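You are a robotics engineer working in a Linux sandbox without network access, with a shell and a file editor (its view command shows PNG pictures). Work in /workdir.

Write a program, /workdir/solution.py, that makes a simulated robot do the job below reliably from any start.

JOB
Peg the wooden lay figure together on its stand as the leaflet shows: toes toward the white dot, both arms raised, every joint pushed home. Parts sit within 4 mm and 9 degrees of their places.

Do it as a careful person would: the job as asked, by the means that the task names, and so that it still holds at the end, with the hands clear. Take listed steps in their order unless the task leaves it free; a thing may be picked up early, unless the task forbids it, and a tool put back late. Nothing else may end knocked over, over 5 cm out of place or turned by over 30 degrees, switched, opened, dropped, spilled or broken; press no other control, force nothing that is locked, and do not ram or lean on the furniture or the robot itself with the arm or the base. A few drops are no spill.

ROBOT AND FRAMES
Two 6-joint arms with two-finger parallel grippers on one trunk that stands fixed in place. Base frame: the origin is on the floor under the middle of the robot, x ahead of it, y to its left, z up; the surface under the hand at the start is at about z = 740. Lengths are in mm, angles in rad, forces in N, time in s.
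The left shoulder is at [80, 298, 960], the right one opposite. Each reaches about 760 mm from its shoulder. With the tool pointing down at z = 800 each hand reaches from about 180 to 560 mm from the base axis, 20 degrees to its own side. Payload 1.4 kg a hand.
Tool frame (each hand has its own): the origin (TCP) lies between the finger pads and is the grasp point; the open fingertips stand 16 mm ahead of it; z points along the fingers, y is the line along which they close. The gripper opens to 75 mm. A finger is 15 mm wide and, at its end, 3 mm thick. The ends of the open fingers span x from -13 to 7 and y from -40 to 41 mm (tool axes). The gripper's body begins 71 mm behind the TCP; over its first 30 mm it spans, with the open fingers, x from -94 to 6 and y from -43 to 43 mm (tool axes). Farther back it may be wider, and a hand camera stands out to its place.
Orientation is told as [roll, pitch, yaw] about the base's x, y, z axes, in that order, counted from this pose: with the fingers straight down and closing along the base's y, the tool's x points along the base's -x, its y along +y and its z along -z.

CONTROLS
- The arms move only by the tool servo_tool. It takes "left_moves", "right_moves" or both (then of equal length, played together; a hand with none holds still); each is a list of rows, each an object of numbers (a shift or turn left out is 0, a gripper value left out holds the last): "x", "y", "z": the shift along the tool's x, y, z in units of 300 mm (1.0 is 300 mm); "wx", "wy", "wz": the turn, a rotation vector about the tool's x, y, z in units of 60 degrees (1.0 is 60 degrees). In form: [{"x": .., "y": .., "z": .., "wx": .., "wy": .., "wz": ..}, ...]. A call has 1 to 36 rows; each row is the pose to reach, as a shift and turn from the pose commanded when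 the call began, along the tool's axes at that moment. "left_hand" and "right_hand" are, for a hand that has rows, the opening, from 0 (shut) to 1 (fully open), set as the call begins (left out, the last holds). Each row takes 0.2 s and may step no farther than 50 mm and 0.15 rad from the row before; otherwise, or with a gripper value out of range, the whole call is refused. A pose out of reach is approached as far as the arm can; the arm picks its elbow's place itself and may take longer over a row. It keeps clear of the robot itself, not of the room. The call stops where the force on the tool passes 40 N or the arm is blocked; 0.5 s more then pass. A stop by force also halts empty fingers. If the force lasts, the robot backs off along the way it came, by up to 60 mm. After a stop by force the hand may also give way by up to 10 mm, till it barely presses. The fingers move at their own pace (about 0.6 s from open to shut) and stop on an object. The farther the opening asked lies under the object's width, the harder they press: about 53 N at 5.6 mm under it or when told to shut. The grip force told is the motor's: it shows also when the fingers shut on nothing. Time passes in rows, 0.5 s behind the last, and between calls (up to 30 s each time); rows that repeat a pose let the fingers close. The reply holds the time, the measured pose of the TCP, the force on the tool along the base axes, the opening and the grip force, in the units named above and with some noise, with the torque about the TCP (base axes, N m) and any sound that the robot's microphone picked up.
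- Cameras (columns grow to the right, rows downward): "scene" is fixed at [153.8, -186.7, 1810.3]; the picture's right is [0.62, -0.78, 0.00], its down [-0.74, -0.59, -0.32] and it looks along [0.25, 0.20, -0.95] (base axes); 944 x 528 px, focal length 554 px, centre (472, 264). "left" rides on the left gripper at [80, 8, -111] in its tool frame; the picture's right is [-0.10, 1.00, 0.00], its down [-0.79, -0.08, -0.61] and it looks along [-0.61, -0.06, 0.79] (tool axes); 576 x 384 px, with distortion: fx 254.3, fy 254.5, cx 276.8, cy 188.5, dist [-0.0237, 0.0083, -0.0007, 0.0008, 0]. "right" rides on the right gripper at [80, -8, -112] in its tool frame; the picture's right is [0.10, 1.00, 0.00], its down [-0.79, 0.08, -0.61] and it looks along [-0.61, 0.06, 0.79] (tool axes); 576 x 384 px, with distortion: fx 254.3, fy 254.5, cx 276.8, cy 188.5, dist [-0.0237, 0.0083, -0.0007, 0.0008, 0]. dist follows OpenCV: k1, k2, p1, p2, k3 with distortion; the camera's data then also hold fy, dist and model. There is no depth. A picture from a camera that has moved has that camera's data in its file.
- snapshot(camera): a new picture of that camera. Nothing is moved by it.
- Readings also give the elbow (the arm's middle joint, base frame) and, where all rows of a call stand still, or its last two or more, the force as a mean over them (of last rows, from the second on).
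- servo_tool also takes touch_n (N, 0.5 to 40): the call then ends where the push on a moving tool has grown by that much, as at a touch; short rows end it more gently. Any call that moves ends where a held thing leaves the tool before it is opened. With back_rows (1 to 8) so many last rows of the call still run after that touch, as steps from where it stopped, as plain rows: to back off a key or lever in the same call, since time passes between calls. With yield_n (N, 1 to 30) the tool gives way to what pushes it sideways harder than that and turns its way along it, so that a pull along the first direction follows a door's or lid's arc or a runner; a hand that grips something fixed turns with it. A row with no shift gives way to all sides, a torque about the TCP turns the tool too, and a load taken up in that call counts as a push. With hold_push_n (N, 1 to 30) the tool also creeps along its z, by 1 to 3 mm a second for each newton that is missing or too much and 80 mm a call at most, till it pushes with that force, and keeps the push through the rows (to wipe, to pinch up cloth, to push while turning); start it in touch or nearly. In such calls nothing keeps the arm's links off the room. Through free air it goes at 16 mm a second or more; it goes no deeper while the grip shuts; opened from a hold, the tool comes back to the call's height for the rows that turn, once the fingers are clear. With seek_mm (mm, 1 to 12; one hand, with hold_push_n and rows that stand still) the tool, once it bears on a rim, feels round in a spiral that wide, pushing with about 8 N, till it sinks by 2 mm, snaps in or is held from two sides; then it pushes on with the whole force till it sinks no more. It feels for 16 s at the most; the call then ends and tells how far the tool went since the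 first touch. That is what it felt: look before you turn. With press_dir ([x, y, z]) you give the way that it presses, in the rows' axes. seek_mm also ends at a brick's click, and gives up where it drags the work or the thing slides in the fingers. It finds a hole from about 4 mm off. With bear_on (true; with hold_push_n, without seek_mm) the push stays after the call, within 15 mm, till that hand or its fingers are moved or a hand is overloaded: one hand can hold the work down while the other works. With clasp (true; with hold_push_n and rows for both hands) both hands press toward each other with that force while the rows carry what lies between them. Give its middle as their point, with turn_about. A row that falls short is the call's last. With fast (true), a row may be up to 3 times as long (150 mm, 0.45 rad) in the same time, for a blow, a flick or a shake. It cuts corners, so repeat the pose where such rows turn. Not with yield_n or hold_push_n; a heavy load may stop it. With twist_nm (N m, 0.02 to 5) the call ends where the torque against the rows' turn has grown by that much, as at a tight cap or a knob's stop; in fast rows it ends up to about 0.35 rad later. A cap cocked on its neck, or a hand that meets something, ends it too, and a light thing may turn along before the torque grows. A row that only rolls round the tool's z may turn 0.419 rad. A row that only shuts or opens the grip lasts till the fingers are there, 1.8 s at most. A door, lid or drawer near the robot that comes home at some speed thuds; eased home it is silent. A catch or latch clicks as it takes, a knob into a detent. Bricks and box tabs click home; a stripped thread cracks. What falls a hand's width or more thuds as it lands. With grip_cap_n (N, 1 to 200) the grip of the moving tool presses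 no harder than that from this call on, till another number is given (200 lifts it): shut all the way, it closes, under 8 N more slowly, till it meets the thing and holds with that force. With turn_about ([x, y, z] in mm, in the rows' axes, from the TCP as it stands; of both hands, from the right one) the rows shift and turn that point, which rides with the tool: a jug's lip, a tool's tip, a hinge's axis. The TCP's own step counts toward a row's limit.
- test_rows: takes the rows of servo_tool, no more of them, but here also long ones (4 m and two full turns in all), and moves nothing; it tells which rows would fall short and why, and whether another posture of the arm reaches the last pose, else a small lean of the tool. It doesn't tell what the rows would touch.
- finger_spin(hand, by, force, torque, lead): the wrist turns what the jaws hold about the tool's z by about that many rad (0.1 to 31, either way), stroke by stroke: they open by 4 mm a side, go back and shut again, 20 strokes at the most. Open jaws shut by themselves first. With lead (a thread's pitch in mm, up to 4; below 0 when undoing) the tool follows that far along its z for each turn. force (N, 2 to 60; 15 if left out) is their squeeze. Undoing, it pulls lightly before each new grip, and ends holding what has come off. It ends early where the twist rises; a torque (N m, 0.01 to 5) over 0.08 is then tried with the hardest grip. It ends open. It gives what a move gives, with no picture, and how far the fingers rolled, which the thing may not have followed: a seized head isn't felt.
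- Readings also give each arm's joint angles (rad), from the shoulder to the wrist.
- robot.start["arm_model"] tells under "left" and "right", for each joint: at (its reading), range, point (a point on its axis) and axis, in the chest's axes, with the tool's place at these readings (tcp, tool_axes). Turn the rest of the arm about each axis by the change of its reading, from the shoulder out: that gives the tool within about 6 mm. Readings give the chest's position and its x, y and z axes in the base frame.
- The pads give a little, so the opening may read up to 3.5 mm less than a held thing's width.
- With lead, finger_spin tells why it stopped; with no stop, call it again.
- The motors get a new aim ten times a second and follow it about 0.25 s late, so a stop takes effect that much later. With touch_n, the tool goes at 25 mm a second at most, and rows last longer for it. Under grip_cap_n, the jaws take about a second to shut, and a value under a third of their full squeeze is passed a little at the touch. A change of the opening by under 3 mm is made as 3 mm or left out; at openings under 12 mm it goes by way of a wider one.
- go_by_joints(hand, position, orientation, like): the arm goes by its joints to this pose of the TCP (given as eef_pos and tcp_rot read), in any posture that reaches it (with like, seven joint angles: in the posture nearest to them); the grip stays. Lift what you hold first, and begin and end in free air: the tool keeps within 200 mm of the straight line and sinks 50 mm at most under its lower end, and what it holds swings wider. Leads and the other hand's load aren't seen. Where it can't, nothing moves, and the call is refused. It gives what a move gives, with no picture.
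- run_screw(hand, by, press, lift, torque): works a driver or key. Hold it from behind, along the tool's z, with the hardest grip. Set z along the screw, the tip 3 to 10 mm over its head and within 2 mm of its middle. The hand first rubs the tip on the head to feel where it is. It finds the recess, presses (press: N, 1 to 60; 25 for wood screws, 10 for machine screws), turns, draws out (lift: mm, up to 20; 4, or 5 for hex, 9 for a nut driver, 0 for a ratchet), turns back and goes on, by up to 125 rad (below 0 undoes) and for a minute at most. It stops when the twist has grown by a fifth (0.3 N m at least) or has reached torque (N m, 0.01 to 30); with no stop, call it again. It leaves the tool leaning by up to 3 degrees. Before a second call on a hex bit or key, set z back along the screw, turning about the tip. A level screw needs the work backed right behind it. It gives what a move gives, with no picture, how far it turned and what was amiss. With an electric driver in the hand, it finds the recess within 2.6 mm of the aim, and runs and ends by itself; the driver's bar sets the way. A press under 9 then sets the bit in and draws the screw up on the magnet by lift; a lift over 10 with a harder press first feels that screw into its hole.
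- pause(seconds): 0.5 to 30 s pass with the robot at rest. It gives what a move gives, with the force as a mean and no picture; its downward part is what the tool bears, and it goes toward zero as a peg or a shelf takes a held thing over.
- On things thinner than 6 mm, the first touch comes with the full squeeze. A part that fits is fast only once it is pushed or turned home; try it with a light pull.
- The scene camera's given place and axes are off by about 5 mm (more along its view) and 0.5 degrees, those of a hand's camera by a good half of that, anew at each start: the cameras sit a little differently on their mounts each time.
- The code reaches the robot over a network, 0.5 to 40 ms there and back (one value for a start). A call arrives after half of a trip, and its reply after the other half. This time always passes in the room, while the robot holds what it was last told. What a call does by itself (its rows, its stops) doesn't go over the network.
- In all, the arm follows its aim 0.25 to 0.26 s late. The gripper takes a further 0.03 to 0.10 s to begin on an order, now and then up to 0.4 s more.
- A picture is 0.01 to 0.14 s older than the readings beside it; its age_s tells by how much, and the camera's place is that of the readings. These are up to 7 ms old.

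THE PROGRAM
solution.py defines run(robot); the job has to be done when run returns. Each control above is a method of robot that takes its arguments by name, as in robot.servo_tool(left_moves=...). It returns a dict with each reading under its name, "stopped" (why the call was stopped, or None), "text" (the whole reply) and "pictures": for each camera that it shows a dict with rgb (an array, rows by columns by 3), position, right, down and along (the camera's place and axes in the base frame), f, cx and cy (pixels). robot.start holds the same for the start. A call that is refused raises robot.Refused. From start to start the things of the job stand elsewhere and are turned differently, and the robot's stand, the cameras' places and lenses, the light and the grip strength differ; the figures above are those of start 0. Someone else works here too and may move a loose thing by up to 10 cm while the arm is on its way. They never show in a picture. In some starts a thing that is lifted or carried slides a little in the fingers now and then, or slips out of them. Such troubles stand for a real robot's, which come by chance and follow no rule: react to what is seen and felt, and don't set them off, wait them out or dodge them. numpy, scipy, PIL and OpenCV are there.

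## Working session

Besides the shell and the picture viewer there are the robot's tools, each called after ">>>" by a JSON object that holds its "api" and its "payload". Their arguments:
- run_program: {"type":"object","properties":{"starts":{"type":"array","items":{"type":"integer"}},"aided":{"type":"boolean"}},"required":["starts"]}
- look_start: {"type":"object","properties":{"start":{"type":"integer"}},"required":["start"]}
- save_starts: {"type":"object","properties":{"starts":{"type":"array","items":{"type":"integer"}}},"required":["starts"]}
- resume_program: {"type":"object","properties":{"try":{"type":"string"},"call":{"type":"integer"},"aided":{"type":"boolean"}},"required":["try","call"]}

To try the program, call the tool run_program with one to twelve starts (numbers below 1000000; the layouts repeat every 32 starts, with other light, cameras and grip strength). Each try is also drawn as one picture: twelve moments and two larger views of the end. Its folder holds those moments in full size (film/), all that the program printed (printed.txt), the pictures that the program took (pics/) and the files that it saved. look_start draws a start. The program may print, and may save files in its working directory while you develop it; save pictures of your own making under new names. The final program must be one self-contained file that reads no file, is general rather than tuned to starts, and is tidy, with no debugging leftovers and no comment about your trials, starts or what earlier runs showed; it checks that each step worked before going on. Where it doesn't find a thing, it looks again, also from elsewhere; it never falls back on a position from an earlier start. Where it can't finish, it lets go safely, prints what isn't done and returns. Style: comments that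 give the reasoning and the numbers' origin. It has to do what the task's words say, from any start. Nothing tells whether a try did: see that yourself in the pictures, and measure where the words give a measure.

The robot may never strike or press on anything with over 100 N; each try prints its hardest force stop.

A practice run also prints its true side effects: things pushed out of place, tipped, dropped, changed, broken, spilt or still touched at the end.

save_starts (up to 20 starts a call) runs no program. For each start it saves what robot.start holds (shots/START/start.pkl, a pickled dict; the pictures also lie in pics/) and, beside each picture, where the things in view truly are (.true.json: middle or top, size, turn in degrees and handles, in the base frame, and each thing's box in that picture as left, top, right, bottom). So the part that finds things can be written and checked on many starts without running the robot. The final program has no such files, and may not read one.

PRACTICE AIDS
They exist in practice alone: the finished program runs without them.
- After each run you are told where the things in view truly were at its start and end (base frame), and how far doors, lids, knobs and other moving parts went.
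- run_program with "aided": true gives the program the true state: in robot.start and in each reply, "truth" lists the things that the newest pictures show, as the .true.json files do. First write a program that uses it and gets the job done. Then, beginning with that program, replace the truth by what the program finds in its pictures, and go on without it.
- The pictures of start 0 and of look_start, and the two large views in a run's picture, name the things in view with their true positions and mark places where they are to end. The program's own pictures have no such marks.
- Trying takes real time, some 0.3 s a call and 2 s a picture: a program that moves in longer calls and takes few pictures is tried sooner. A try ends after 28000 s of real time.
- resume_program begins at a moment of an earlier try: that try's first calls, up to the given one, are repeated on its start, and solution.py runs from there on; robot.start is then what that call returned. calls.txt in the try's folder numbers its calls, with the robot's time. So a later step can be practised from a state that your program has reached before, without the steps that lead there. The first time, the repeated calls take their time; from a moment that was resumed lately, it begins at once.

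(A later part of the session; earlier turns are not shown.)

```bash
cd /workdir; cat src/s3_calib* src/s4_shapes* 
```

```text
# ---------------------------------------------------------------------------------------------
# Calibration: where each hand and its camera truly are
# ---------------------------------------------------------------------------------------------

# The board as measured in pictures: a 760 x 320 mat, 11 mm thick, with its pins' middles 3.3 mm up.
MAT_LOW, MAT_HIGH, TABLE_Z = np.array([-220., -380.]), np.array([100., 380.]), -11.
PINS = np.array([(x, y, 3.3) for x, ys in ((45, (300,)), (50, (210, 140, -140, -210, -280)),
                                           (-50, (290, 140, -140, -230)), (-145, (140, -140)),
                                           (-155, (290, 220, 45, -50, -250))) for y in ys])

# The edges of the left hand's open fingers in its tool frame (the right hand mirrors them), each
# run with the finger on the same side. They are the mean of many camera mountings.
FINGER_EDGES = [np.array(edge) for edge in (
    [(6, -57.8, -42.7), (6, -55.5, -37.1), (6, -52.9, -31.0), (6, -50.1, -24.4), (6, -47.1, -17.1),
     (6, -44.1, -8.6), (6, -42.2, 2.3), (6, -39.9, 14.6)],
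    [(3.1, -37.5, 16.5), (-7.2, -37.5, 14.8), (-13.8, -37.5, 7.5), (-19.9, -37.5, -0.2),
     (-25.3, -37.5, -8.2), (-30.5, -37.5, -15.9), (-35.4, -37.5, -23.3), (-40.1, -37.5, -30.5)],
    [(-30.6, 37.5, -21.8), (-26.4, 37.5, -14.8), (-22.2, 37.5, -7.4), (-17.7, 37.5, 0.2),
     (-12.0, 37.5, 7.0), (-6.0, 37.5, 13.8), (3.9, 37.5, 14.4)],
    [(6, 40.2, 14.8), (6, 43.1, -0.4), (6, 45.6, -13.0), (6, 49.5, -22.3), (6, 52.9, -30.5),
     (6, 56.0, -37.8), (6, 58.7, -44.3), (6, 60.5, -50.8), (6, 60.7, -57.3)])]


def peak_offset(strength, offsets):
    """Where along each row the strength peaks, by a parabola through the top three, and how high."""
    k = np.clip(strength.argmax(1), 1, len(offsets) - 2)
    a, b, c = (strength[np.arange(len(k)), k + i] for i in (-1, 0, 1))
    step = np.clip(0.5 * (a - c) / np.minimum(a - 2 * b + c, -1e-9), -1, 1)
    return offsets[k] + step * (offsets[1] - offsets[0]), b


def fit_mount(view, side):
    """How far (6-vector in the tool frame) the camera sits off its mount, from the open fingers."""
    points = np.concatenate(FINGER_EDGES) * [1, side, 1]
    ahead = points + 0.01 * np.concatenate([np.gradient(e, axis=0) for e in FINGER_EDGES]) * [1, side, 1]
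    grey = view.smooth.mean(2)

    def edges(x):
        camera = motion(x) @ nominal_mount(side)
        uv = view.project(points, camera)
        along = unit(view.project(ahead, camera) - uv)
        flow = np.stack([view.project(points, motion(x + d) @ nominal_mount(side)) - uv for d in np.eye(6)], -1)
        return uv, side * np.c_[along[:, 1], -along[:, 0]], flow

    uv, normal, flow = edges(np.zeros(6))
    shifts = grid(*[np.arange(-10, 10.1)] * 3)
    moved = uv + np.einsum('nij,gj->gni', flow[..., :3], shifts)
    out, on = sample(grey, moved + 2 * normal), sample(grey, moved - 2 * normal)
    contrast = np.clip((out - on) / (out + on + 10), -.3, .3).mean(1) - 2e-4 * (shifts ** 2).sum(1)
    x = np.r_[shifts[contrast.argmax()], 0, 0, 0]
    prior = 1 / np.array([3, 3, 3, .3, .3, .3]) ** 2
    offsets = np.arange(-3, 3.01, .5)
    for _ in range(5):
        uv, normal, flow = edges(x)
        profile = sample(grey, uv[:, None] + offsets[:, None] * normal[:, None])
        miss, strength = peak_offset(profile[:, 2:] - profile[:, :-2], offsets[1:-1])
        weight = (strength > 5) / (0.3 ** 2 + miss ** 2)
        J = np.einsum('ni,nij->nj', normal, flow)
        x = x + np.linalg.solve(J.T * weight @ J + np.diag(prior), J.T @ (weight * miss) - prior * x)
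    return x if np.mean((strength > 5) & (abs(miss) < .6)) > .6 else None


def pin_blobs(view):
    """The middles of small warm spots with nothing but mat around them."""
    warm = view.warmth
    around = cv2.medianBlur(np.clip(warm * 400 + 128, 0, 255).astype(np.uint8), 31)
    rise = warm - (around.astype(np.float32) - 128) / 400
    count, _, boxes, middles = cv2.connectedComponentsWithStats((rise > 0.055).astype(np.uint8))
    depths = view.local(view.on_level(middles, PINS[0, 2]))[:, 2]
    found = []
    for (x, y, w, h, area), depth in zip(boxes[1:], depths[1:]):
        width = np.sqrt(4 * area / np.pi) * depth / view.focal[0]
        if area < 4 or not 4 < width < 13 or max(w, h) > 2.2 * min(w, h) or \
                not view.inside(np.array([(x, y), (x + w, y + h)]), 3).all():
            continue
        box = np.s_[y - 3:y + h + 3, x - 3:x + w + 3]
        rim = np.ones((h + 6, w + 6), bool)
        rim[1:-1, 1:-1] = False
        light = view.smooth[box].sum(2)[rim]
        top = rise[box].max()
        if top < 0.09 or np.percentile(warm[box][rim], 90) > warm[box].max() - 0.1 or \
                np.median(warm[box][rim]) > 0.02 or light.min() < 0.35 * np.median(light):
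            continue
        weight = np.clip(rise[box] / top - 0.25, 0, 0.5)
        rows, columns = np.mgrid[box]
        found.append(np.array([(weight * columns).sum(), (weight * rows).sum()]) / weight.sum())
    return np.array(found).reshape(-1, 2)


def pose_from_points(view, points, uv, start, noise):
    """The camera pose that fits known points and the view's own pose, with the points' evidence.

    Evidence is (pose, H, b): a step d from that pose costs d'Hd - 2b'd."""
    pose, prior = start, np.linalg.inv(view.cov)
    for _ in range(6):
        local = view.local(points, pose)
        miss = uv - view.pixels(local)
        weight = np.repeat(1 / (noise ** 2 + 0.25 * (miss ** 2).sum(1)), 2)
        J = view.own_flow(local).reshape(-1, 6)
        H, b = J.T * weight @ J, J.T @ (weight * miss.ravel())
        evidence = (pose, H, b)
        pose = pose @ motion(np.linalg.solve(H + prior, b + prior @ gap(pose, view.pose)))
    return pose, evidence


def match_pins(view, least):
    """The pins' evidence on the camera's pose, or None where fewer than least of them agree."""
    blobs = pin_blobs(view)
    if len(blobs) < least:
        return None
    seen = view.on_level(blobs, PINS[0, 2]) @ [1, 1j, 0]
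    pins = PINS @ [1, 1j, 0]
    # Each pair of spots, taken for each pair of pins, gives a turn, a scale and a shift on the mat.
    i, j = np.triu_indices(len(seen), 1)
    k, m = np.nonzero(1 - np.eye(len(pins)))
    factor = (pins[k] - pins[m]) / (seen[i] - seen[j])[:, None]
    a, b = np.nonzero((abs(np.log(abs(factor))) < 0.2) & (abs(np.angle(factor)) < 0.5))
    mapped = (seen - seen[i[a], None]) * factor[a, b, None] + pins[k[b], None]
    reach = 10 + 4 * np.sqrt(np.trace(view.cov[:3, :3])) + 25 * np.sqrt(np.trace(view.cov[3:, 3:]))
    mapped = np.concatenate([seen[None], mapped[np.median(abs(mapped - seen), 1) < reach]])
    distance = abs(mapped[..., None] - pins)
    votes = np.exp(-(distance.min(2) / 10) ** 2).sum(1)
    best, most, tried = None, least - 1, set()
    for guess in np.argsort(-votes)[:40]:
        which, close = distance[guess].argmin(1), distance[guess].min(1) < 14
        key = tuple(np.where(close, which, -1))
        if key in tried or len(tried) > 5:
            continue
        tried.add(key)
        pose = view.pose
        for tolerance in (5, 2.5, 1.2):
            if close.sum() < least:
                break
            pose, evidence = pose_from_points(view, PINS[which[close]], blobs[close], pose, 0.25)
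            miss, which = cKDTree(view.project(PINS, pose)).query(blobs)
            close = miss < tolerance
        else:
            step = gap(view.pose, pose)
            if close.sum() > most and step @ np.linalg.solve(view.cov, step) < 60:
                best, most = evidence, close.sum()
    return best


class Calibration:
    """Turns an arm's readings into true poses in the board frame, fitted to all its pictures so far.

    The 28 numbers (mm and degrees): the root's pose, an offset for each joint, the sag of four
    joints per N m, the play of each joint, and a last correction at the tool. A reading is the six
    motor angles and, for each joint, the side (-1 to 1) of its play that the motor leans on."""

    # The board may stand anywhere before the robot; the rest follows the robot's description.
    MEAN = np.r_[np.zeros(12), 0, 0, .5, .5, .15, .02, .02, .05, .12, .12, np.zeros(6)]
    SPREAD = np.r_[150, 150, 6, .7, .7, 12, 1, 2, 2, 2.5, 2.5, 2.5, .12, .15, .7, .7,
                   .08, .04, .04, .06, .08, .08, 1.5, 1.5, 1.5, .3, .3, .3]
    # What no model explains from one picture to the next, per joint in degrees.
    SCATTER = np.array([.12, .05, .05, .08, .13, .13])

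    def __init__(self, side):
        self.side = side
        self.first_root = shift(60 - 520, 300 * side - 50, 960 - 751)
        self.x, self.cov = self.MEAN.copy(), np.diag(self.SPREAD ** 2)
        self.mount = nominal_mount(side)
        self.mount_fits, self.evidence = [], []

    @property
    def play(self):
        return np.maximum(self.x[16:22], 0.02) * DEG

    @property
    def root(self):
        return self.first_root @ motion(self.x[:6])

    def bend(self, q, x=None):
        """True joint angles less the motors', play aside."""
        x = self.x if x is None else x
        return (x[6:12] + np.r_[0, x[12:16], 0] * weight_torque(q)) * DEG

    def joints(self, reading, x=None):
        x = self.x if x is None else x
        q, lean = reading[..., :6], reading[..., 6:]
        return q + self.bend(q, x) - x[16:22] * DEG * lean

    def tool(self, joints, x=None):
        x = self.x if x is None else x
        return self.first_root @ motion(x[:6]) @ forward(joints) @ motion(x[22:])

    def solve(self, tool):
        """The true joint angles that put the tool there."""
        return backward(inv(self.root) @ tool @ inv(motion(self.x[22:])))

    def cameras(self, readings):
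        """The camera poses, their change with the 28 numbers, and their scatter."""
        joints = self.joints(readings)
        poses = self.tool(joints) @ self.mount
        slopes = [gap(poses, self.tool(self.joints(readings, x), x) @ self.mount)
                  for x in self.x + 0.01 * np.eye(len(self.x))]
        wobble = np.stack([gap(poses, self.tool(joints + d) @ self.mount) for d in np.diag(self.SCATTER * DEG)], -1)
        scatter = wobble @ np.swapaxes(wobble, -1, -2) + np.diag(np.r_[[.2] * 3, [.03] * 3] ** 2)
        return poses, np.stack(slopes, -1) / 0.01, scatter

    def place(self, view):
        poses, slopes, scatter = self.cameras(view.reading[None])
        view.pose, view.cov = poses[0], slopes[0] @ self.cov @ slopes[0].T + scatter[0]

    def learn_mount(self, view):
        fit = fit_mount(view, self.side)
        if fit is not None:
            self.mount_fits.append(fit)
            self.mount = motion(np.median(self.mount_fits, 0)) @ nominal_mount(self.side)

    def learn(self, reading, evidence):
        self.evidence.append((reading,) + evidence)
        readings, poses, H, b = map(np.array, zip(*self.evidence))
        prior = 1 / self.SPREAD ** 2
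        for _ in range(6):
            model, J, scatter = self.cameras(readings)
            soften = np.linalg.inv(np.eye(6) + H @ scatter)
            weight = soften @ H
            pull = (soften @ (b[..., None] - H @ gap(poses, model)[..., None]))[..., 0]
            # A picture that the rest contradict counts less; the newest one has not been fitted yet.
            surprise = np.einsum('ni,nij,nj->n', pull, np.linalg.pinv(weight, 1e-7, hermitian=True), pull)
            trust = 1 / (1 + surprise / max(15, np.median(surprise)))
            if len(trust) < 6:
                trust[:] = 1
            information = np.einsum('n,nik,nij,njl->kl', trust, J, weight, J, optimize=True) + np.diag(prior)
            step = np.linalg.solve(information, np.einsum('n,nik,ni->k', trust, J, pull) - prior * (self.x - self.MEAN))
            self.x = self.x + step
            if abs(step).max() < 0.05:
                break
        self.cov = np.linalg.inv(information)


def apply_evidence(view, evidence):
    """Moves the view to the pose that its evidence and its present pose agree on."""
    pose, H, b = evidence
    prior = np.linalg.inv(view.cov)
    view.cov = np.linalg.inv(H + prior)
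    view.pose = pose @ motion(view.cov @ (b + prior @ gap(pose, view.pose)))


# ---------------------------------------------------------------------------------------------
# The parts: convex pieces measured in close pictures, and how they go together
# ---------------------------------------------------------------------------------------------

WOOD, DARK, OTHER = range(3)


def lathe(*rings, sides=24, power=2.):
    """The corners of a turned piece, from rings (z, radius) or (z, radius along x, radius along y)."""
    c, s = np.cos(np.arange(sides) * 2 * np.pi / sides), np.sin(np.arange(sides) * 2 * np.pi / sides)
    bulge = (abs(c) ** power + abs(s) ** power) ** (-1 / power)
    return np.concatenate([np.c_[ring[1] * c * bulge, ring[-1] * s * bulge, np.full(sides, ring[0])] for ring in rings])


def bead(z, radius, low, high, x=0.):
    """A ball around (x, 0, z), cut flat at the heights low and high."""
    angles = np.linspace(*np.arcsin((np.array([low, high]) - z) / radius), 8)
    return lathe(*zip(z + radius * np.sin(angles), radius * np.cos(angles))) + [x, 0, 0]


def block(low, high):
    return grid(*zip(low, high)).astype(float)


class Piece:
    """A convex solid."""

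    def __init__(self, corners, finish=WOOD):
        self.corners, self.finish = corners, finish
        self.hull = ConvexHull(corners)
        self.planes = np.unique(self.hull.equations.round(4), axis=0)
        self.centre = (corners.min(0) + corners.max(0)) / 2
        self.radius = norm(corners - self.centre).max()

    def depth(self, points):
        return -(points @ self.planes[:, :3].T + self.planes[:, 3]).max(-1)

    def crossing(self, eye, points, grown=0.):
        """Where the ray from eye through each point (at 1) enters the piece; inf where it misses."""
        rays = points - eye
        found = np.full(len(points), np.inf)
        near = norm(np.cross(unit(rays), self.centre - eye)) < self.radius + max(grown, 0)
        if near.any():
            height, rate = self.planes[:, :3] @ eye + self.planes[:, 3] - grown, rays[near] @ self.planes[:, :3].T
            at = -height / np.where(rate == 0, 1e-9, rate)
            enter, leave = np.where(rate < 0, at, 0).max(1), np.where(rate >= 0, at, np.inf).min(1)
            found[near] = np.where(enter < leave, enter, np.inf)
        return found

    def skin(self):
        """Points all over the surface, about 2 mm apart."""
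        faces = self.corners[self.hull.simplices]
        mixes = np.random.default_rng(0).dirichlet([.7] * 3, 1 + 6000 // len(faces))
        points = np.r_[self.corners, (mixes @ faces).reshape(-1, 3)]
        return points[np.unique(points // 2.5, axis=0, return_index=True)[1]]

    def balls(self):
        """A few balls that stand for the piece to within about 1.5 mm."""
        bare = self.skin()
        half = np.ptp(self.corners, axis=0) / 2
        centres = self.centre + grid(*[np.arange(-(h // 2), h // 2 + 1) * 2 for h in half])
        radii = self.depth(centres) + 0.8
        centres, radii = centres[radii > 2], radii[radii > 2]
        covers = cdist(centres, bare) < radii[:, None] + 2
        chosen = []
        while covers.shape[1] > 0.04 * len(bare) and covers.any():
            chosen.append((covers.sum(1) + 0.01 * radii).argmax())
            covers = covers[:, ~covers[chosen[-1]]]
        return np.c_[centres[chosen], radii[chosen]]


def peg(x, z, square=False, height=12.):
    """A dark peg, 6 mm across, with its chamfer."""
    rings = (0, 2.95), (height - 1.6, 2.95), (height, 1.85)
    corners = np.concatenate([block((-r, -r, h), (r, r, h))[::2] for h, r in rings]) if square else lathe(*rings, sides=12)
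    return Piece(corners + [x, 0, z], DARK)


class Shape:
    """A kind of part. Its origin is the mouth of its socket, z is up, and toes point along -y.

    period: the turn about z after which it looks the same (0 for a round part).
    grips: where the pads may lie, as (height or point, direction of closing or None for any, width, cost).
    lies: how it rests when it has fallen over, as (tilt, azimuth of the side that is down) in degrees;
    in these poses its centre of mass lies lowest."""

    def __init__(self, name, period, grips, *pieces, lies=()):
        self.name, self.period, self.grips = name, period, grips
        self.pieces = [p if isinstance(p, Piece) else Piece(p) for p in pieces]
        self.corners = np.concatenate([p.corners for p in self.pieces])
        self.centre = (self.corners.min(0) + self.corners.max(0)) / 2
        self.radius = norm(self.corners - self.centre).max()
        rests = [turn(1, tilt * DEG) @ turn(2, -azimuth * DEG) for tilt, azimuth in ((0, 0), *lies)]
        # Each resting pose, the upright one first, with its middle over the origin of a level surface.
        self.rests = [placed(M, -np.r_[carry(M, self.centre)[:2], carry(M, self.corners)[:, 2].min()]) for M in rests]

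    def balls(self):
        return np.concatenate([p.balls() for p in self.pieces])


X, Y = np.eye(3)[:2]
FOOT = Shape('foot', 2 * np.pi, [(13, X, 19.5, 0), (16, None, 18.5, .5), (29, None, 6, 6)],
             lathe((0, 10), (7, 10), (14, 9.3), (21, 8)),
             np.array([(s * x, -y, k * (16.4 - 0.325 * y)) for s in (1, -1) for k in (0, 1)
                       for x, y in ((8.6, 4.7), (9.8, 18.3), (10.3, 24.5), (9.2, 32.5), (4.3, 38))]),
             peg(0, 21), lies=[(96, 0), (96, 180)])
SHIN = Shape('shin', 0, [(34, None, 21.4, 0), (55.7, None, 19.4, 1.5)],
             lathe((0, 7), (10, 8.3), (20, 9.7), (30, 10.5), (36, 10.7), (42, 10), (48, 7)),
             bead(55.7, 9.7, 48, 62), peg(0, 62), lies=[(88, 0)])
THIGH = Shape('thigh', 0, [(41, None, 26, 0), (58, None, 22.6, 1.5)],
              lathe((0, 9.1), (12, 10.5), (24, 11.7), (36, 12.9), (46, 13.1), (51, 8.2)),
              bead(58.1, 11.3, 50, 66), peg(0, 66), lies=[(85, 0)])
PELVIS = Shape('pelvis', np.pi, [(16, Y, 36, 0), (16, X, 67, 2), (44, X, 6, 5), (44, Y, 6, 5)],
               lathe((0, 33.5, 17.6), (8, 33.5, 18.1), (20, 33.3, 18), (28, 30.3, 16.4), (36, 22.8, 12.3),
                     sides=32, power=3.), peg(0, 36, True), lies=[(90, 90)])
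WAIST = Shape('waist ball', np.pi / 2, [(13, None, 31, 0), (30, X, 6, 4), (30, Y, 6, 4)],
              bead(11, 15.5, 0, 22), peg(0, 22, True), lies=[(116, 0)])
TORSO = Shape('torso', np.pi, [(34, Y, 39.6, 0), (49, None, 38, 2), (66, None, 6, 5), (9, X, 63, 3)],
              lathe((0, 25.6, 13.7), (10, 31.3, 16), (20, 35.7, 18.2), (30, 39.1, 19.8), (42.5, 39.9, 19.9), sides=32),
              lathe((42.5, 20, 19.1), (48, 18.6, 18.2), (54, 15.3, 14.8), (58, 9.2, 9.2)),
              peg(0, 58), peg(32, 42.5, True), peg(-32, 42.5, True), lies=[(84, 90), (107, 90)])
NECK = Shape('neck', 0, [(12, None, 16, 0), (25, None, 6, 4)],
             lathe((0, 8.9), (6, 7.8)), lathe((6, 7.8), (17, 8)), peg(0, 17), lies=[(93, 0)])
HEAD = Shape('head', 0, [(25, None, 32.6, 0)],
             lathe((0, 8.1), (6, 11.8), (13, 14.7), (21, 16.3), (28, 16.3), (35, 14.2), (41, 9.7), (44, 2.5)),
             lies=[(82, 0)])
ARM = Shape('arm', 2 * np.pi, [(11, None, 22, 0), ((19, 0, 10), Y, 17.8, .3), ((53, 0, 10.5), None, 20.8, 1.5)],
            bead(8.6, 11.1, 0, 19.6), bead(9.5, 10.4, 0, 17.2, 53),
            lathe((8, 7.5), (19, 8.9), (32, 8), (46, 6.6), sides=16)[:, [2, 0, 1]] + [0, 0, 9.5],
            peg(53, 17.2), lies=[(113, 90), (113, -90)])
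FOREARM = Shape('forearm', 0, [(14, None, 17, 0), (40, None, 14.4, 1.5)],
                lathe((0, 7), (8, 8.6), (16, 8.4), (26, 7.1), (34, 6.1)), bead(39.9, 7.2, 34, 44),
                peg(0, 44), lies=[(93, 0)])
HAND = Shape('hand', np.pi, [(height, turn(2, angle * DEG)[:3, 0], size * 2 * np.hypot(11.2 * np.cos(angle * DEG), 7.1 * np.sin(angle * DEG)),
                              extra + 2.5 * abs(np.sin(2 * angle * DEG)))
                             for height, size, extra in ((15, 1, 0), (23, .93, 1)) for angle in (-30, -15, 0, 15, 30, 90)],
             lathe((0, 9.8, 6.2), (6, 10.9, 7.1), (14, 11.2, 7.1), (23, 10.2, 6.6), (30, 8.1, 5.3), (36, 3.3, 2.1)),
             lies=[(96, 90)])
STAND = Shape('stand', 2 * np.pi, [], Piece(lathe((0, 64), (13.5, 64), (18, 59), (20, 52), sides=48), OTHER),
              Piece(lathe((20, 1.95), (187, 1.95), sides=8), OTHER), peg(19, 20, True, 10), peg(-19, 20, True, 10))
STAND.balls = np.r_[[(0, 0, z, 2.5) for z in range(21, 187, 3)], [(x, 0, 26, 5) for x in (19, -19)]]

# The leaflet's steps in their order: the part, the step that it sits on (None: the stand), its place
# there and its turn. Steps of the same shape may be done in either order.
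STEPS = [(FOOT, None, (19, 0, 20), 0), (FOOT, None, (-19, 0, 20), 0),
         (SHIN, 0, (0, 0, 21), 0), (SHIN, 1, (0, 0, 21), 0),
         (THIGH, 2, (0, 0, 62), 0), (THIGH, 3, (0, 0, 62), 0),
         (PELVIS, None, (0, 0, 169), 0), (WAIST, 6, (0, 0, 36), 0), (TORSO, 7, (0, 0, 22), 0),
         (NECK, 8, (0, 0, 58), 0), (HEAD, 9, (0, 0, 17), 0),
         (ARM, 8, (32, 0, 42.5), 0), (ARM, 8, (-32, 0, 42.5), np.pi),
         (FOREARM, 11, (53, 0, 17.2), 0), (FOREARM, 12, (53, 0, 17.2), 0),
         (HAND, 13, (0, 0, 44), 0), (HAND, 14, (0, 0, 44), 0)]
SHAPES = list(dict.fromkeys(step[0] for step in STEPS))


class Body:
    """A shape somewhere, with the spread (mm and degrees, in the board's axes) of what is known of its pose."""

    def __init__(self, shape, pose, spread=(2, 2, .6, 1, 1, 6)):
        self.shape, self.pose, self.spread = shape, pose, np.array(spread, float)
        self.support = self.points = 0

    @property
    def centre(self):
        return carry(self.pose, self.shape.centre)

    @property
    def balls(self):
        return moved_balls(self.pose, self.shape.balls)

    @property
    def tilt(self):
        return np.arccos(np.clip(self.pose[2, 2], -1, 1))


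def moved_balls(M, balls):
    return np.c_[carry(M, balls[:, :3]), balls[:, 3]]
```

```bash
cd /workdir; cat src/s5_fit* src/s5s* 
```

```text
# ---------------------------------------------------------------------------------------------
# Fitting shapes to pictures by their outlines
# ---------------------------------------------------------------------------------------------

def outline(view, body, spacing):
    """Points (own frame) on the outline of the body's pieces, their outward normals in the picture,
    and the number of the piece that each lies on."""
    found = []
    for k, piece in enumerate(body.shape.pieces):
        uv = view.project(carry(body.pose, piece.corners))
        a = cv2.convexHull(uv.astype(np.float32), returnPoints=False)[:, 0]
        b = np.roll(a, -1)
        sides = uv[b] - uv[a]
        run = np.r_[0, np.cumsum(norm(sides))]
        count = int(np.clip(run[-1] / spacing, 8, 150))
        at = (np.arange(count) + 0.5) * run[-1] / count
        side = np.clip(np.searchsorted(run, at) - 1, 0, len(a) - 1)
        t = ((at - run[side]) / np.maximum(np.diff(run)[side], 1e-9))[:, None]
        found.append((piece.corners[a[side]] * (1 - t) + piece.corners[b[side]] * t,
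                      unit(sides[side, ::-1] * [1, -1]), np.full(count, k)))
    return [np.concatenate(column) for column in zip(*found)]


def in_sight(view, points, finish, others, own=None, pieces=None):
    """Which outline points nothing hides, and which of them have no wood of a part right behind."""
    eye = view.pose[:3, 3]
    seen = view.inside(view.project(points), 3) & (view.local(points)[:, 2] > 30)
    clear = np.ones(len(points), bool)
    rays = unit(points - eye)
    for body in others:
        if norm(np.cross(rays, body.centre - eye)).min() > body.shape.radius + 2:
            continue
        back = inv(body.pose)
        own_eye, own_points = carry(back, eye), carry(back, points)
        for k, piece in enumerate(body.shape.pieces):
            at = piece.crossing(own_eye, own_points, 0.4 if body is own else 1.)
            if body is own:
                at[pieces == k] = np.inf
            seen &= at > 1
            if piece.finish == WOOD:
                clear &= np.isinf(at) | (finish != WOOD)
    return seen, seen & clear


def visible_outline(view, body, others, spacing=2.5):
    """The part of the body's outline that should show as an edge: points, normals and finishes."""
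    points, normals, pieces = outline(view, body, spacing)
    finish = np.array([p.finish for p in body.shape.pieces])[pieces]
    around = [body] + [b for b in others if b is not body] + view.screens
    keep = in_sight(view, carry(body.pose, points), finish, around, body, pieces)[1]
    return points[keep], normals[keep], finish[keep]


def find_edges(view, uv, normals, reach):
    """How far (pixels) along each normal the best edge lies, and its strength. A change of colour
    counts more than one of brightness, which a shadow makes too."""
    offsets = np.arange(-reach - 1, reach + 1.01, 0.5)
    profile = sample(view.smooth, uv[:, None] + offsets[:, None] * normals[:, None])
    change = (profile[:, 2:] - profile[:, :-2]) * np.sqrt(80 / (profile.mean((1, 2), keepdims=True) + 10))
    grey = change.mean(2, keepdims=True)
    strength = np.sqrt(grey[..., 0] ** 2 + 4 * ((change - grey) ** 2).sum(2))
    return peak_offset(strength * np.exp(-(offsets[1:-1] / (2 * reach)) ** 2), offsets[1:-1])


def fit(bodies, views, others=(), reaches=(5, 3.5, 2.5, 1.5, 1.5), keep_views=False):
    """Moves the bodies and the views, each within its spread, until the outlines lie on edges.

    Each body gets its support (the share of its visible outline that lies on an edge) and the number
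    of points that this rests on."""
    things = list(bodies) + list(views)
    starts = [thing.pose for thing in things]
    axes = [np.kron(np.eye(2), body.pose[:3, :3]) / body.spread[:, None] for body in bodies]
    priors = [A.T @ A for A in axes] + [np.linalg.inv(view.cov) for view in views]
    for reach in reaches:
        H = block_diag(*priors)
        pull = np.concatenate([P @ gap(thing.pose, start) for P, thing, start in zip(priors, things, starts)])
        hits = [[np.zeros(0, bool)] for _ in bodies]
        for (i, body), (j, view) in itertools.product(enumerate(bodies), enumerate(views, len(bodies))):
            if not view.shows(body.centre, body.shape.radius):
                continue
            points, normals, _ = visible_outline(view, body, list(bodies) + list(others))
            if len(points) < 6:
                continue
            local = view.local(carry(body.pose, points))
            miss, strength = find_edges(view, view.pixels(local), normals, reach)
            # Neighbouring points share their errors, hence the factor; an edge on the ground has a shadow.
            weight = (strength > 4) * (abs(miss) < reach) / (3 * ((0.1 + 0.15 * reach) ** 2 + miss ** 2))
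            weight *= np.where(carry(body.pose, points)[:, 2] < 1.5, 0.3, 1)
            push = np.einsum('ni,nij->nj', normals, view.flow(local)) @ view.pose[:3, :3].T @ body.pose[:3, :3]
            J = np.c_[push, np.cross(points, push) * DEG, np.einsum('ni,nij->nj', normals, view.own_flow(local))]
            at = np.r_[6 * i:6 * i + 6, 6 * j:6 * j + 6]
            H[np.ix_(at, at)] += J.T * weight @ J
            pull[at] += J.T @ (weight * miss)
            hits[i].append((strength > 4) & (abs(miss) < 0.8))
        cov = np.linalg.inv(H)
        for thing, step in zip(things, (cov @ pull).reshape(-1, 6)):
            thing.pose = thing.pose @ motion(step)
    for i, body in enumerate(bodies):
        found = np.concatenate(hits[i])
        body.support, body.points = found.sum() / (len(found) + 5), len(found)
    for j, view in enumerate(views, len(bodies)):
        if keep_views:
            view.cov = cov[6 * j:6 * j + 6, 6 * j:6 * j + 6]
        else:
            view.pose = starts[j]


# ---------------------------------------------------------------------------------------------
# Searching for parts: likely spots on the ground, then every shape and pose at each spot
# ---------------------------------------------------------------------------------------------

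# Outlines are stored for 400 directions of sight (10 degrees apart), edges for 16 directions.
SIGHTS = Rotation.from_euler('yz', np.c_[np.arccos(np.linspace(-.9975, .9975, 400)), np.arange(400) * 2.39996]).as_matrix()
EDGE_WAYS = np.c_[np.cos(np.arange(16) * np.pi / 8), np.sin(np.arange(16) * np.pi / 8)]
# What an outline point scores where the picture can't tell.
UNSEEN = 0.3
# The share of an outline that lies on edges is 0.6 to 0.95 for a part that is there, else under 0.4.
THERE = 0.5
# The leaflet is an A3 sheet that leans back; the middle of its lower edge lies near this place.
LEAFLET = shift(123, -240, TABLE_Z) @ turn(1, 30 * DEG)


def off_mat(points):
    """How far the points lie outside the mat's edge; below zero they lie on it."""
    return box_distance(points[..., :2], MAT_LOW, MAT_HIGH)


def ground(points):
    """The height of the stand's top, the mat or the table under the points."""
    return np.where(norm(points[..., :2]) < 56, 20, np.where(off_mat(points) < 0, 0, TABLE_Z))


def cover(view, bodies):
    """Marks the pixels that the grippers and these bodies take; the search passes over them."""
    mask = np.zeros(view.rgb.shape[:2], np.uint8)
    for body in view.screens + [body for body in bodies if view.shows(body.centre, body.shape.radius)]:
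        for local in (view.local(carry(body.pose, piece.corners)) for piece in body.shape.pieces):
            if (local[:, 2] > 15).sum() > 2:
                uv = np.clip(view.pixels(local[local[:, 2] > 15]), -3000, 3000)
                cv2.fillConvexPoly(mask, cv2.convexHull(uv.round().astype(np.int32)), 1)
    view.covered = cv2.dilate(mask, np.ones((3, 3), np.uint8)) > 0
    view.cache.pop('edges', None)


def edge_maps(view):
    """For each outward direction: how well (0 to 255) a pixel does as the outline of something wooden."""
    if 'edges' not in view.cache:
        image, warm = view.smooth, view.warmth
        gain = np.sqrt(80 / (image.mean(2, keepdims=True) + 10))
        dx, dy = (cv2.Sobel(image, cv2.CV_32F, *order, scale=1 / 8) * gain for order in ((1, 0), (0, 1)))
        dx, dy = (np.dstack([d.mean(2), 2 * (d - d.mean(2, keepdims=True))]) for d in (dx, dy))
        xx, xy, yy = (dx * dx).sum(2), (dx * dy).sum(2), (dy * dy).sum(2)
        strength = np.clip((np.sqrt(xx + yy) - 2) / 6, 0, 1) / (xx + yy + 1e-3) ** 5
        maps = []
        for c, s in EDGE_WAYS.astype(np.float32):
            inner, outer = (np.roll(warm, (round(k * s), round(k * c)), (0, 1)) for k in (2, -2))
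            wooden = np.clip(inner / 0.06, 0, 1) * np.clip((inner - outer + 0.12) / 0.06, 0, 1)
            edges = (255 * wooden * strength * (c * c * xx + 2 * c * s * xy + s * s * yy) ** 5).astype(np.uint8)
            wide = cv2.dilate(edges, np.ones((3, 3), np.uint8))
            maps.append(np.pad(np.where(view.covered, np.uint8(255 * UNSEEN), cv2.blur(wide, (3, 3))), 1,
                               constant_values=255 * UNSEEN))
        view.cache['edges'] = np.array(maps)
    return view.cache['edges']


@functools.cache
def template(shape, k):
    """32 points of the shape's outline and their normals, as seen along one of the SIGHTS."""
    right, down, along = SIGHTS[k].T
    view = View(dict(rgb=np.zeros((400, 400, 0)), f=600, cx=200, cy=200, right=right, down=down, along=along,
                     position=shape.centre - 250 * along))
    points, normals, _ = visible_outline(view, Body(shape, np.eye(4)), [], 4)
    return np.c_[points, normals @ [right, down]][np.linspace(0, len(points) - 1, 32).round().astype(int)]


def scores(shape, poses, shifts, views):
    """How well (0 to 1) the outline lies on edges, for each pose moved by each shift."""
    found = []
    for view in views:
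        local = inv(view.pose) @ poses
        centres = carry(local, shape.centre[None])[:, 0]
        sights = (np.einsum('nji,nj->ni', local[:, :3, :3], centres) @ SIGHTS[:, :, 2].T).argmax(1)
        outlines = np.array([template(shape, k) for k in sights])
        points = carry(local, outlines[..., :3])
        uv = view.pixels(points)
        normals = view.pixels(points + outlines[..., 3:] @ np.swapaxes(local[:, :3, :3], 1, 2)) - uv
        ways = np.round(np.arctan2(normals[..., 1], normals[..., 0]) * 8 / np.pi).astype(int) % 16
        # The maps have a frame of one pixel, which stands for all that lies outside the picture.
        flow = np.dstack([view.flow(points.reshape(-1, 3)) @ view.pose[:3, :3].T, uv.reshape(-1, 2) + 1.5])
        moves = np.c_[shifts, np.ones(len(shifts))].T.astype(np.float32)
        u, v = (np.clip(flow[:, i].astype(np.float32) @ moves, 0, view.size[i] + 1).astype(np.int32) for i in (0, 1))
        maps = edge_maps(view)
        hits = maps.take((ways.reshape(-1, 1).astype(np.int32) * maps.shape[1] + v) * maps.shape[2] + u)
        found.append(hits.reshape(len(poses), 32, -1).sum(1, np.uint16) / (32 * 255))
    # Another part may hide this one in some pictures.
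    return np.sort(found, 0)[len(found) // 4:].mean(0)


def best_of(shape, poses, shifts, views):
    table = scores(shape, poses, shifts, views)
    k, j = np.unravel_index(table.argmax(), table.shape)
    return table[k, j], shift(*shifts[j]) @ poses[k]


def scatter_search(body, views):
    """Tries random poses within the body's spread, ever closer to the best: a wider catch than fit() has."""
    random = np.random.default_rng(0)
    for scale in (1, 0.5, 0.25):
        turns, shifts = (random.normal(size=(count, 6)) * body.spread * scale for count in (120, 100))
        turns[0] = turns[:, :3] = shifts[0] = 0
        poses = shift(*body.centre) @ motion(turns) @ shift(*-body.centre) @ body.pose
        body.pose = best_of(body.shape, poses, shifts[:, :3], views)[1]


def refit(body, views, others, keep_views=False):
    """Fits a body; where that fails, once more from the best pose within twice its spread."""
    before, wide = body.pose, Body(body.shape, body.pose, 2 * body.spread)
    fit([body], views, others)
    if body.support < 0.65:
        scatter_search(wide, views)
        wide.spread = body.spread
        fit([wide], views, [other for other in others if other is not body])
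        if wide.support > body.support + 0.1:
            body.pose = wide.pose
    fit([body], views, others, (2.5, 1.5), keep_views)
    if not body.shape.period:
        body.pose = body.pose @ turn(2, -gap(before, body.pose)[5] * DEG)


def find_leaflet(views):
    """The leaflet's pose, by the step from white to not white along its lower and side edges."""
    rim = np.array([(0, y, 0, 0, 0, 1) for y in range(-195, 196, 30)] +
                   [(0, s * 210, z, 0, -s, 0) for z in range(10, 130, 15) for s in (1, -1)])
    points = np.r_[rim[:, :3] + 3 * rim[:, 3:], rim[:, :3] - 3 * rim[:, 3:]]
    whites = [np.where(view.covered, np.nan, np.log(view.smooth.min(2) + 10)) for view in views]
    best = np.zeros(3)
    for steps in ((6, 8, 2.5), (1.5, 1, .5)):
        options = best + grid(range(-4, 5), range(-14, 15), range(-3, 4)) * steps
        poses = placed(turn(2, options[:, 2] * DEG), LEAFLET[:3, 3] + options * [1, 1, 0]) @ placed(LEAFLET, 0)
        contrast = 0
        for view, white in zip(views, whites):
            uv = view.project(carry(poses, points))
            inner, outer = np.split(np.where(view.inside(uv), sample(white, uv), np.nan), 2, 1)
            contrast = contrast + np.nansum(np.clip(inner - outer, -.5, .5), 1)
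        best = options[contrast.argmax()]
    return poses[contrast.argmax()]


def leaflet_box(pose, front=4, side=4):
    """The room that the leaflet and its prop take, with a margin: a frame and two corners in it."""
    return inv(pose), np.array([-front, -210 - side, -10]), np.array([150, 210 + side, 300 + front])


def likely_spots(views):
    """Places, 3 mm apart, where the ground looks unlike its surroundings in most pictures."""
    xs, ys = np.arange(-290, 271, 3.), np.arange(-520, 521, 3.)
    plane = grid(xs, ys, [0.]).reshape(len(xs), len(ys), 3)
    plane[..., 2] = ground(plane)
    edge, odd = off_mat(plane), []

    def blur(values, where, mm):
        return cv2.GaussianBlur(values * where, (0, 0), mm / 3) / (cv2.GaussianBlur(where * 1., (0, 0), mm / 3) + 1e-3)

    for view in views:
        eye, uv = view.pose[:3, 3], view.project(plane)
        seen = view.inside(uv, 2) & (view.local(plane)[..., 2] > 30) & (norm(plane - eye) < 520)
        seen &= sample(cv2.dilate(view.covered.astype(np.uint8), np.ones((5, 5), np.uint8)), uv) == 0
        table = seen & (edge > 3) & (off_mat(eye + (plane - eye) * eye[2] / (eye[2] - TABLE_Z)) > 3)
        # On the mat a part shows by its colour, on the table by its shading, which the grain lacks.
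        light = np.log(sample(view.smooth, uv).mean(2) + 10)
        unlike = np.where(table, abs(light - blur(light, table, 14)) / 0.2, (sample(view.warmth, uv) + 0.02) / 0.15)
        odd.append(np.where(seen, blur(np.clip(unlike, 0, 1), table | seen & (edge < -3), 5), np.inf))
    count = np.isfinite(odd).sum(0)
    odd = np.take_along_axis(np.sort(odd, 0), count[None] // 3, 0)[0]
    return plane[cv2.dilate(((count > 1) & (odd > 0.25)).astype(np.uint8), np.ones((5, 5), np.uint8)) > 0]


@functools.cache
def resting_poses(shape, lying):
    """The ways of standing (and lying) on level ground, with yaws so close that no end is 3.5 mm off."""
    poses = []
    for rest in shape.rests if lying else shape.rests[:1]:
        period = 2 * np.pi if rest[2, 2] < 0.9 else shape.period
        count = int(np.ceil(period * shape.radius / 7)) or 1
        poses.append(turn(2, np.arange(count) * period / count) @ rest)
    return np.concatenate(poses)


def nearest_views(views, point, count):
    """The closest pictures that show a point."""
    near = [view for view in views if view.shows(point, -12) and not view.covered[tuple(view.project(point)[::-1].astype(int))]]
    return sorted(near, key=lambda view: norm(view.pose[:3, 3] - point))[:count]


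def guesses(shapes, spots, views, lying):
    """For each shape and each 36 mm square of spots, the best pose there as (score, body)."""
    squares = np.unique(spots[:, :2] // 36, axis=0, return_inverse=True)[1].ravel()
    for square in np.unique(squares):
        some = spots[squares == square]
        middle = some.mean(0)
        near = nearest_views(views, middle + 15 * UP, 5)
        for shape in shapes if len(near) > 1 else ():
            poses = resting_poses(shape, lying)
            stances = [(poses, some, (2, 2, .6, 1, 1, 6))]
            # A wide part on the mat's edge leans by about 17 degrees, with its outer end on the table.
            brink = some[(off_mat(some) > -3) & (off_mat(some) < shape.radius)]
            if lying and len(brink) and shape.radius > 26:
                outward = np.r_[middle[:2] - np.clip(middle[:2], MAT_LOW + 60, MAT_HIGH - 60), 0]
                outward = np.sign(outward) * (abs(outward) == abs(outward).max())
                stances.append((motion(np.r_[0, 0, 0, 17 * np.cross(UP, outward)]) @ poses,
                                np.c_[brink[:, :2], -np.tan(17 * DEG) * off_mat(brink)], (3, 3, 2, 6, 6, 8)))
            for poses, places, spread in stances:
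                score, pose = best_of(shape, shift(*middle) @ poses, places - middle, near)
                if score > 0.33:
                    yield score, Body(shape, pose, spread)


def overlap(a, b):
    return norm(a.centre - b.centre) < a.shape.radius + b.shape.radius and \
        (cdist(a.balls[:, :3], b.balls[:, :3]) < a.balls[:, 3:] + b.balls[:, 3] - 5).any()


def find_parts(wanted, views, known, spots, lying, enough):
    """Looks for the wanted shapes (as often as each is listed) at the spots that known bodies leave free.

    The best guesses are fitted in turn. One with enough support is taken at once unless a rival at
    its place explains more; the others are returned as well, the best first."""
    wanted, found, doubtful = list(wanted), [], []
    for view in views:
        cover(view, [body for body in known if body.shape is not STAND])
    low = np.concatenate([body.balls[body.balls[:, 2] < 50] for body in known])
    spots = spots[(cdist(spots[:, :2], low[:, :2]) > low[:, 3]).all(1)]
    queue = sorted(guesses(list(dict.fromkeys(wanted)), spots, views, lying), key=lambda guess: -guess[0])

    def possible(body):
        return body.shape in wanted and not any(overlap(body, other) for other in known + found)

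    for _ in range(12 + 2 * len(wanted)):
        queue = [guess for guess in queue if possible(guess[1])]
        if not queue:
            break
        rivals = [guess for guess in queue if guess[0] > 0.75 * queue[0][0] and
                  norm(guess[1].centre - queue[0][1].centre) < 25][:3]
        queue = [guess for guess in queue if guess not in rivals]
        for _, body in rivals:
            near = nearest_views(views, body.centre, 6)
            if near:
                scatter_search(body, near)
                fit([body], near, known + found, (3.5, 2.5, 1.5, 1.5))
        best = max((body for _, body in rivals), key=merit)
        if best.support > enough and possible(best):
            found.append(best)
            wanted.remove(best.shape)
        else:
            doubtful.append(best)
    return found, sorted(filter(possible, doubtful), key=merit, reverse=True)


def merit(body):
    return (body.support - 0.4) * np.sqrt(body.points)
```

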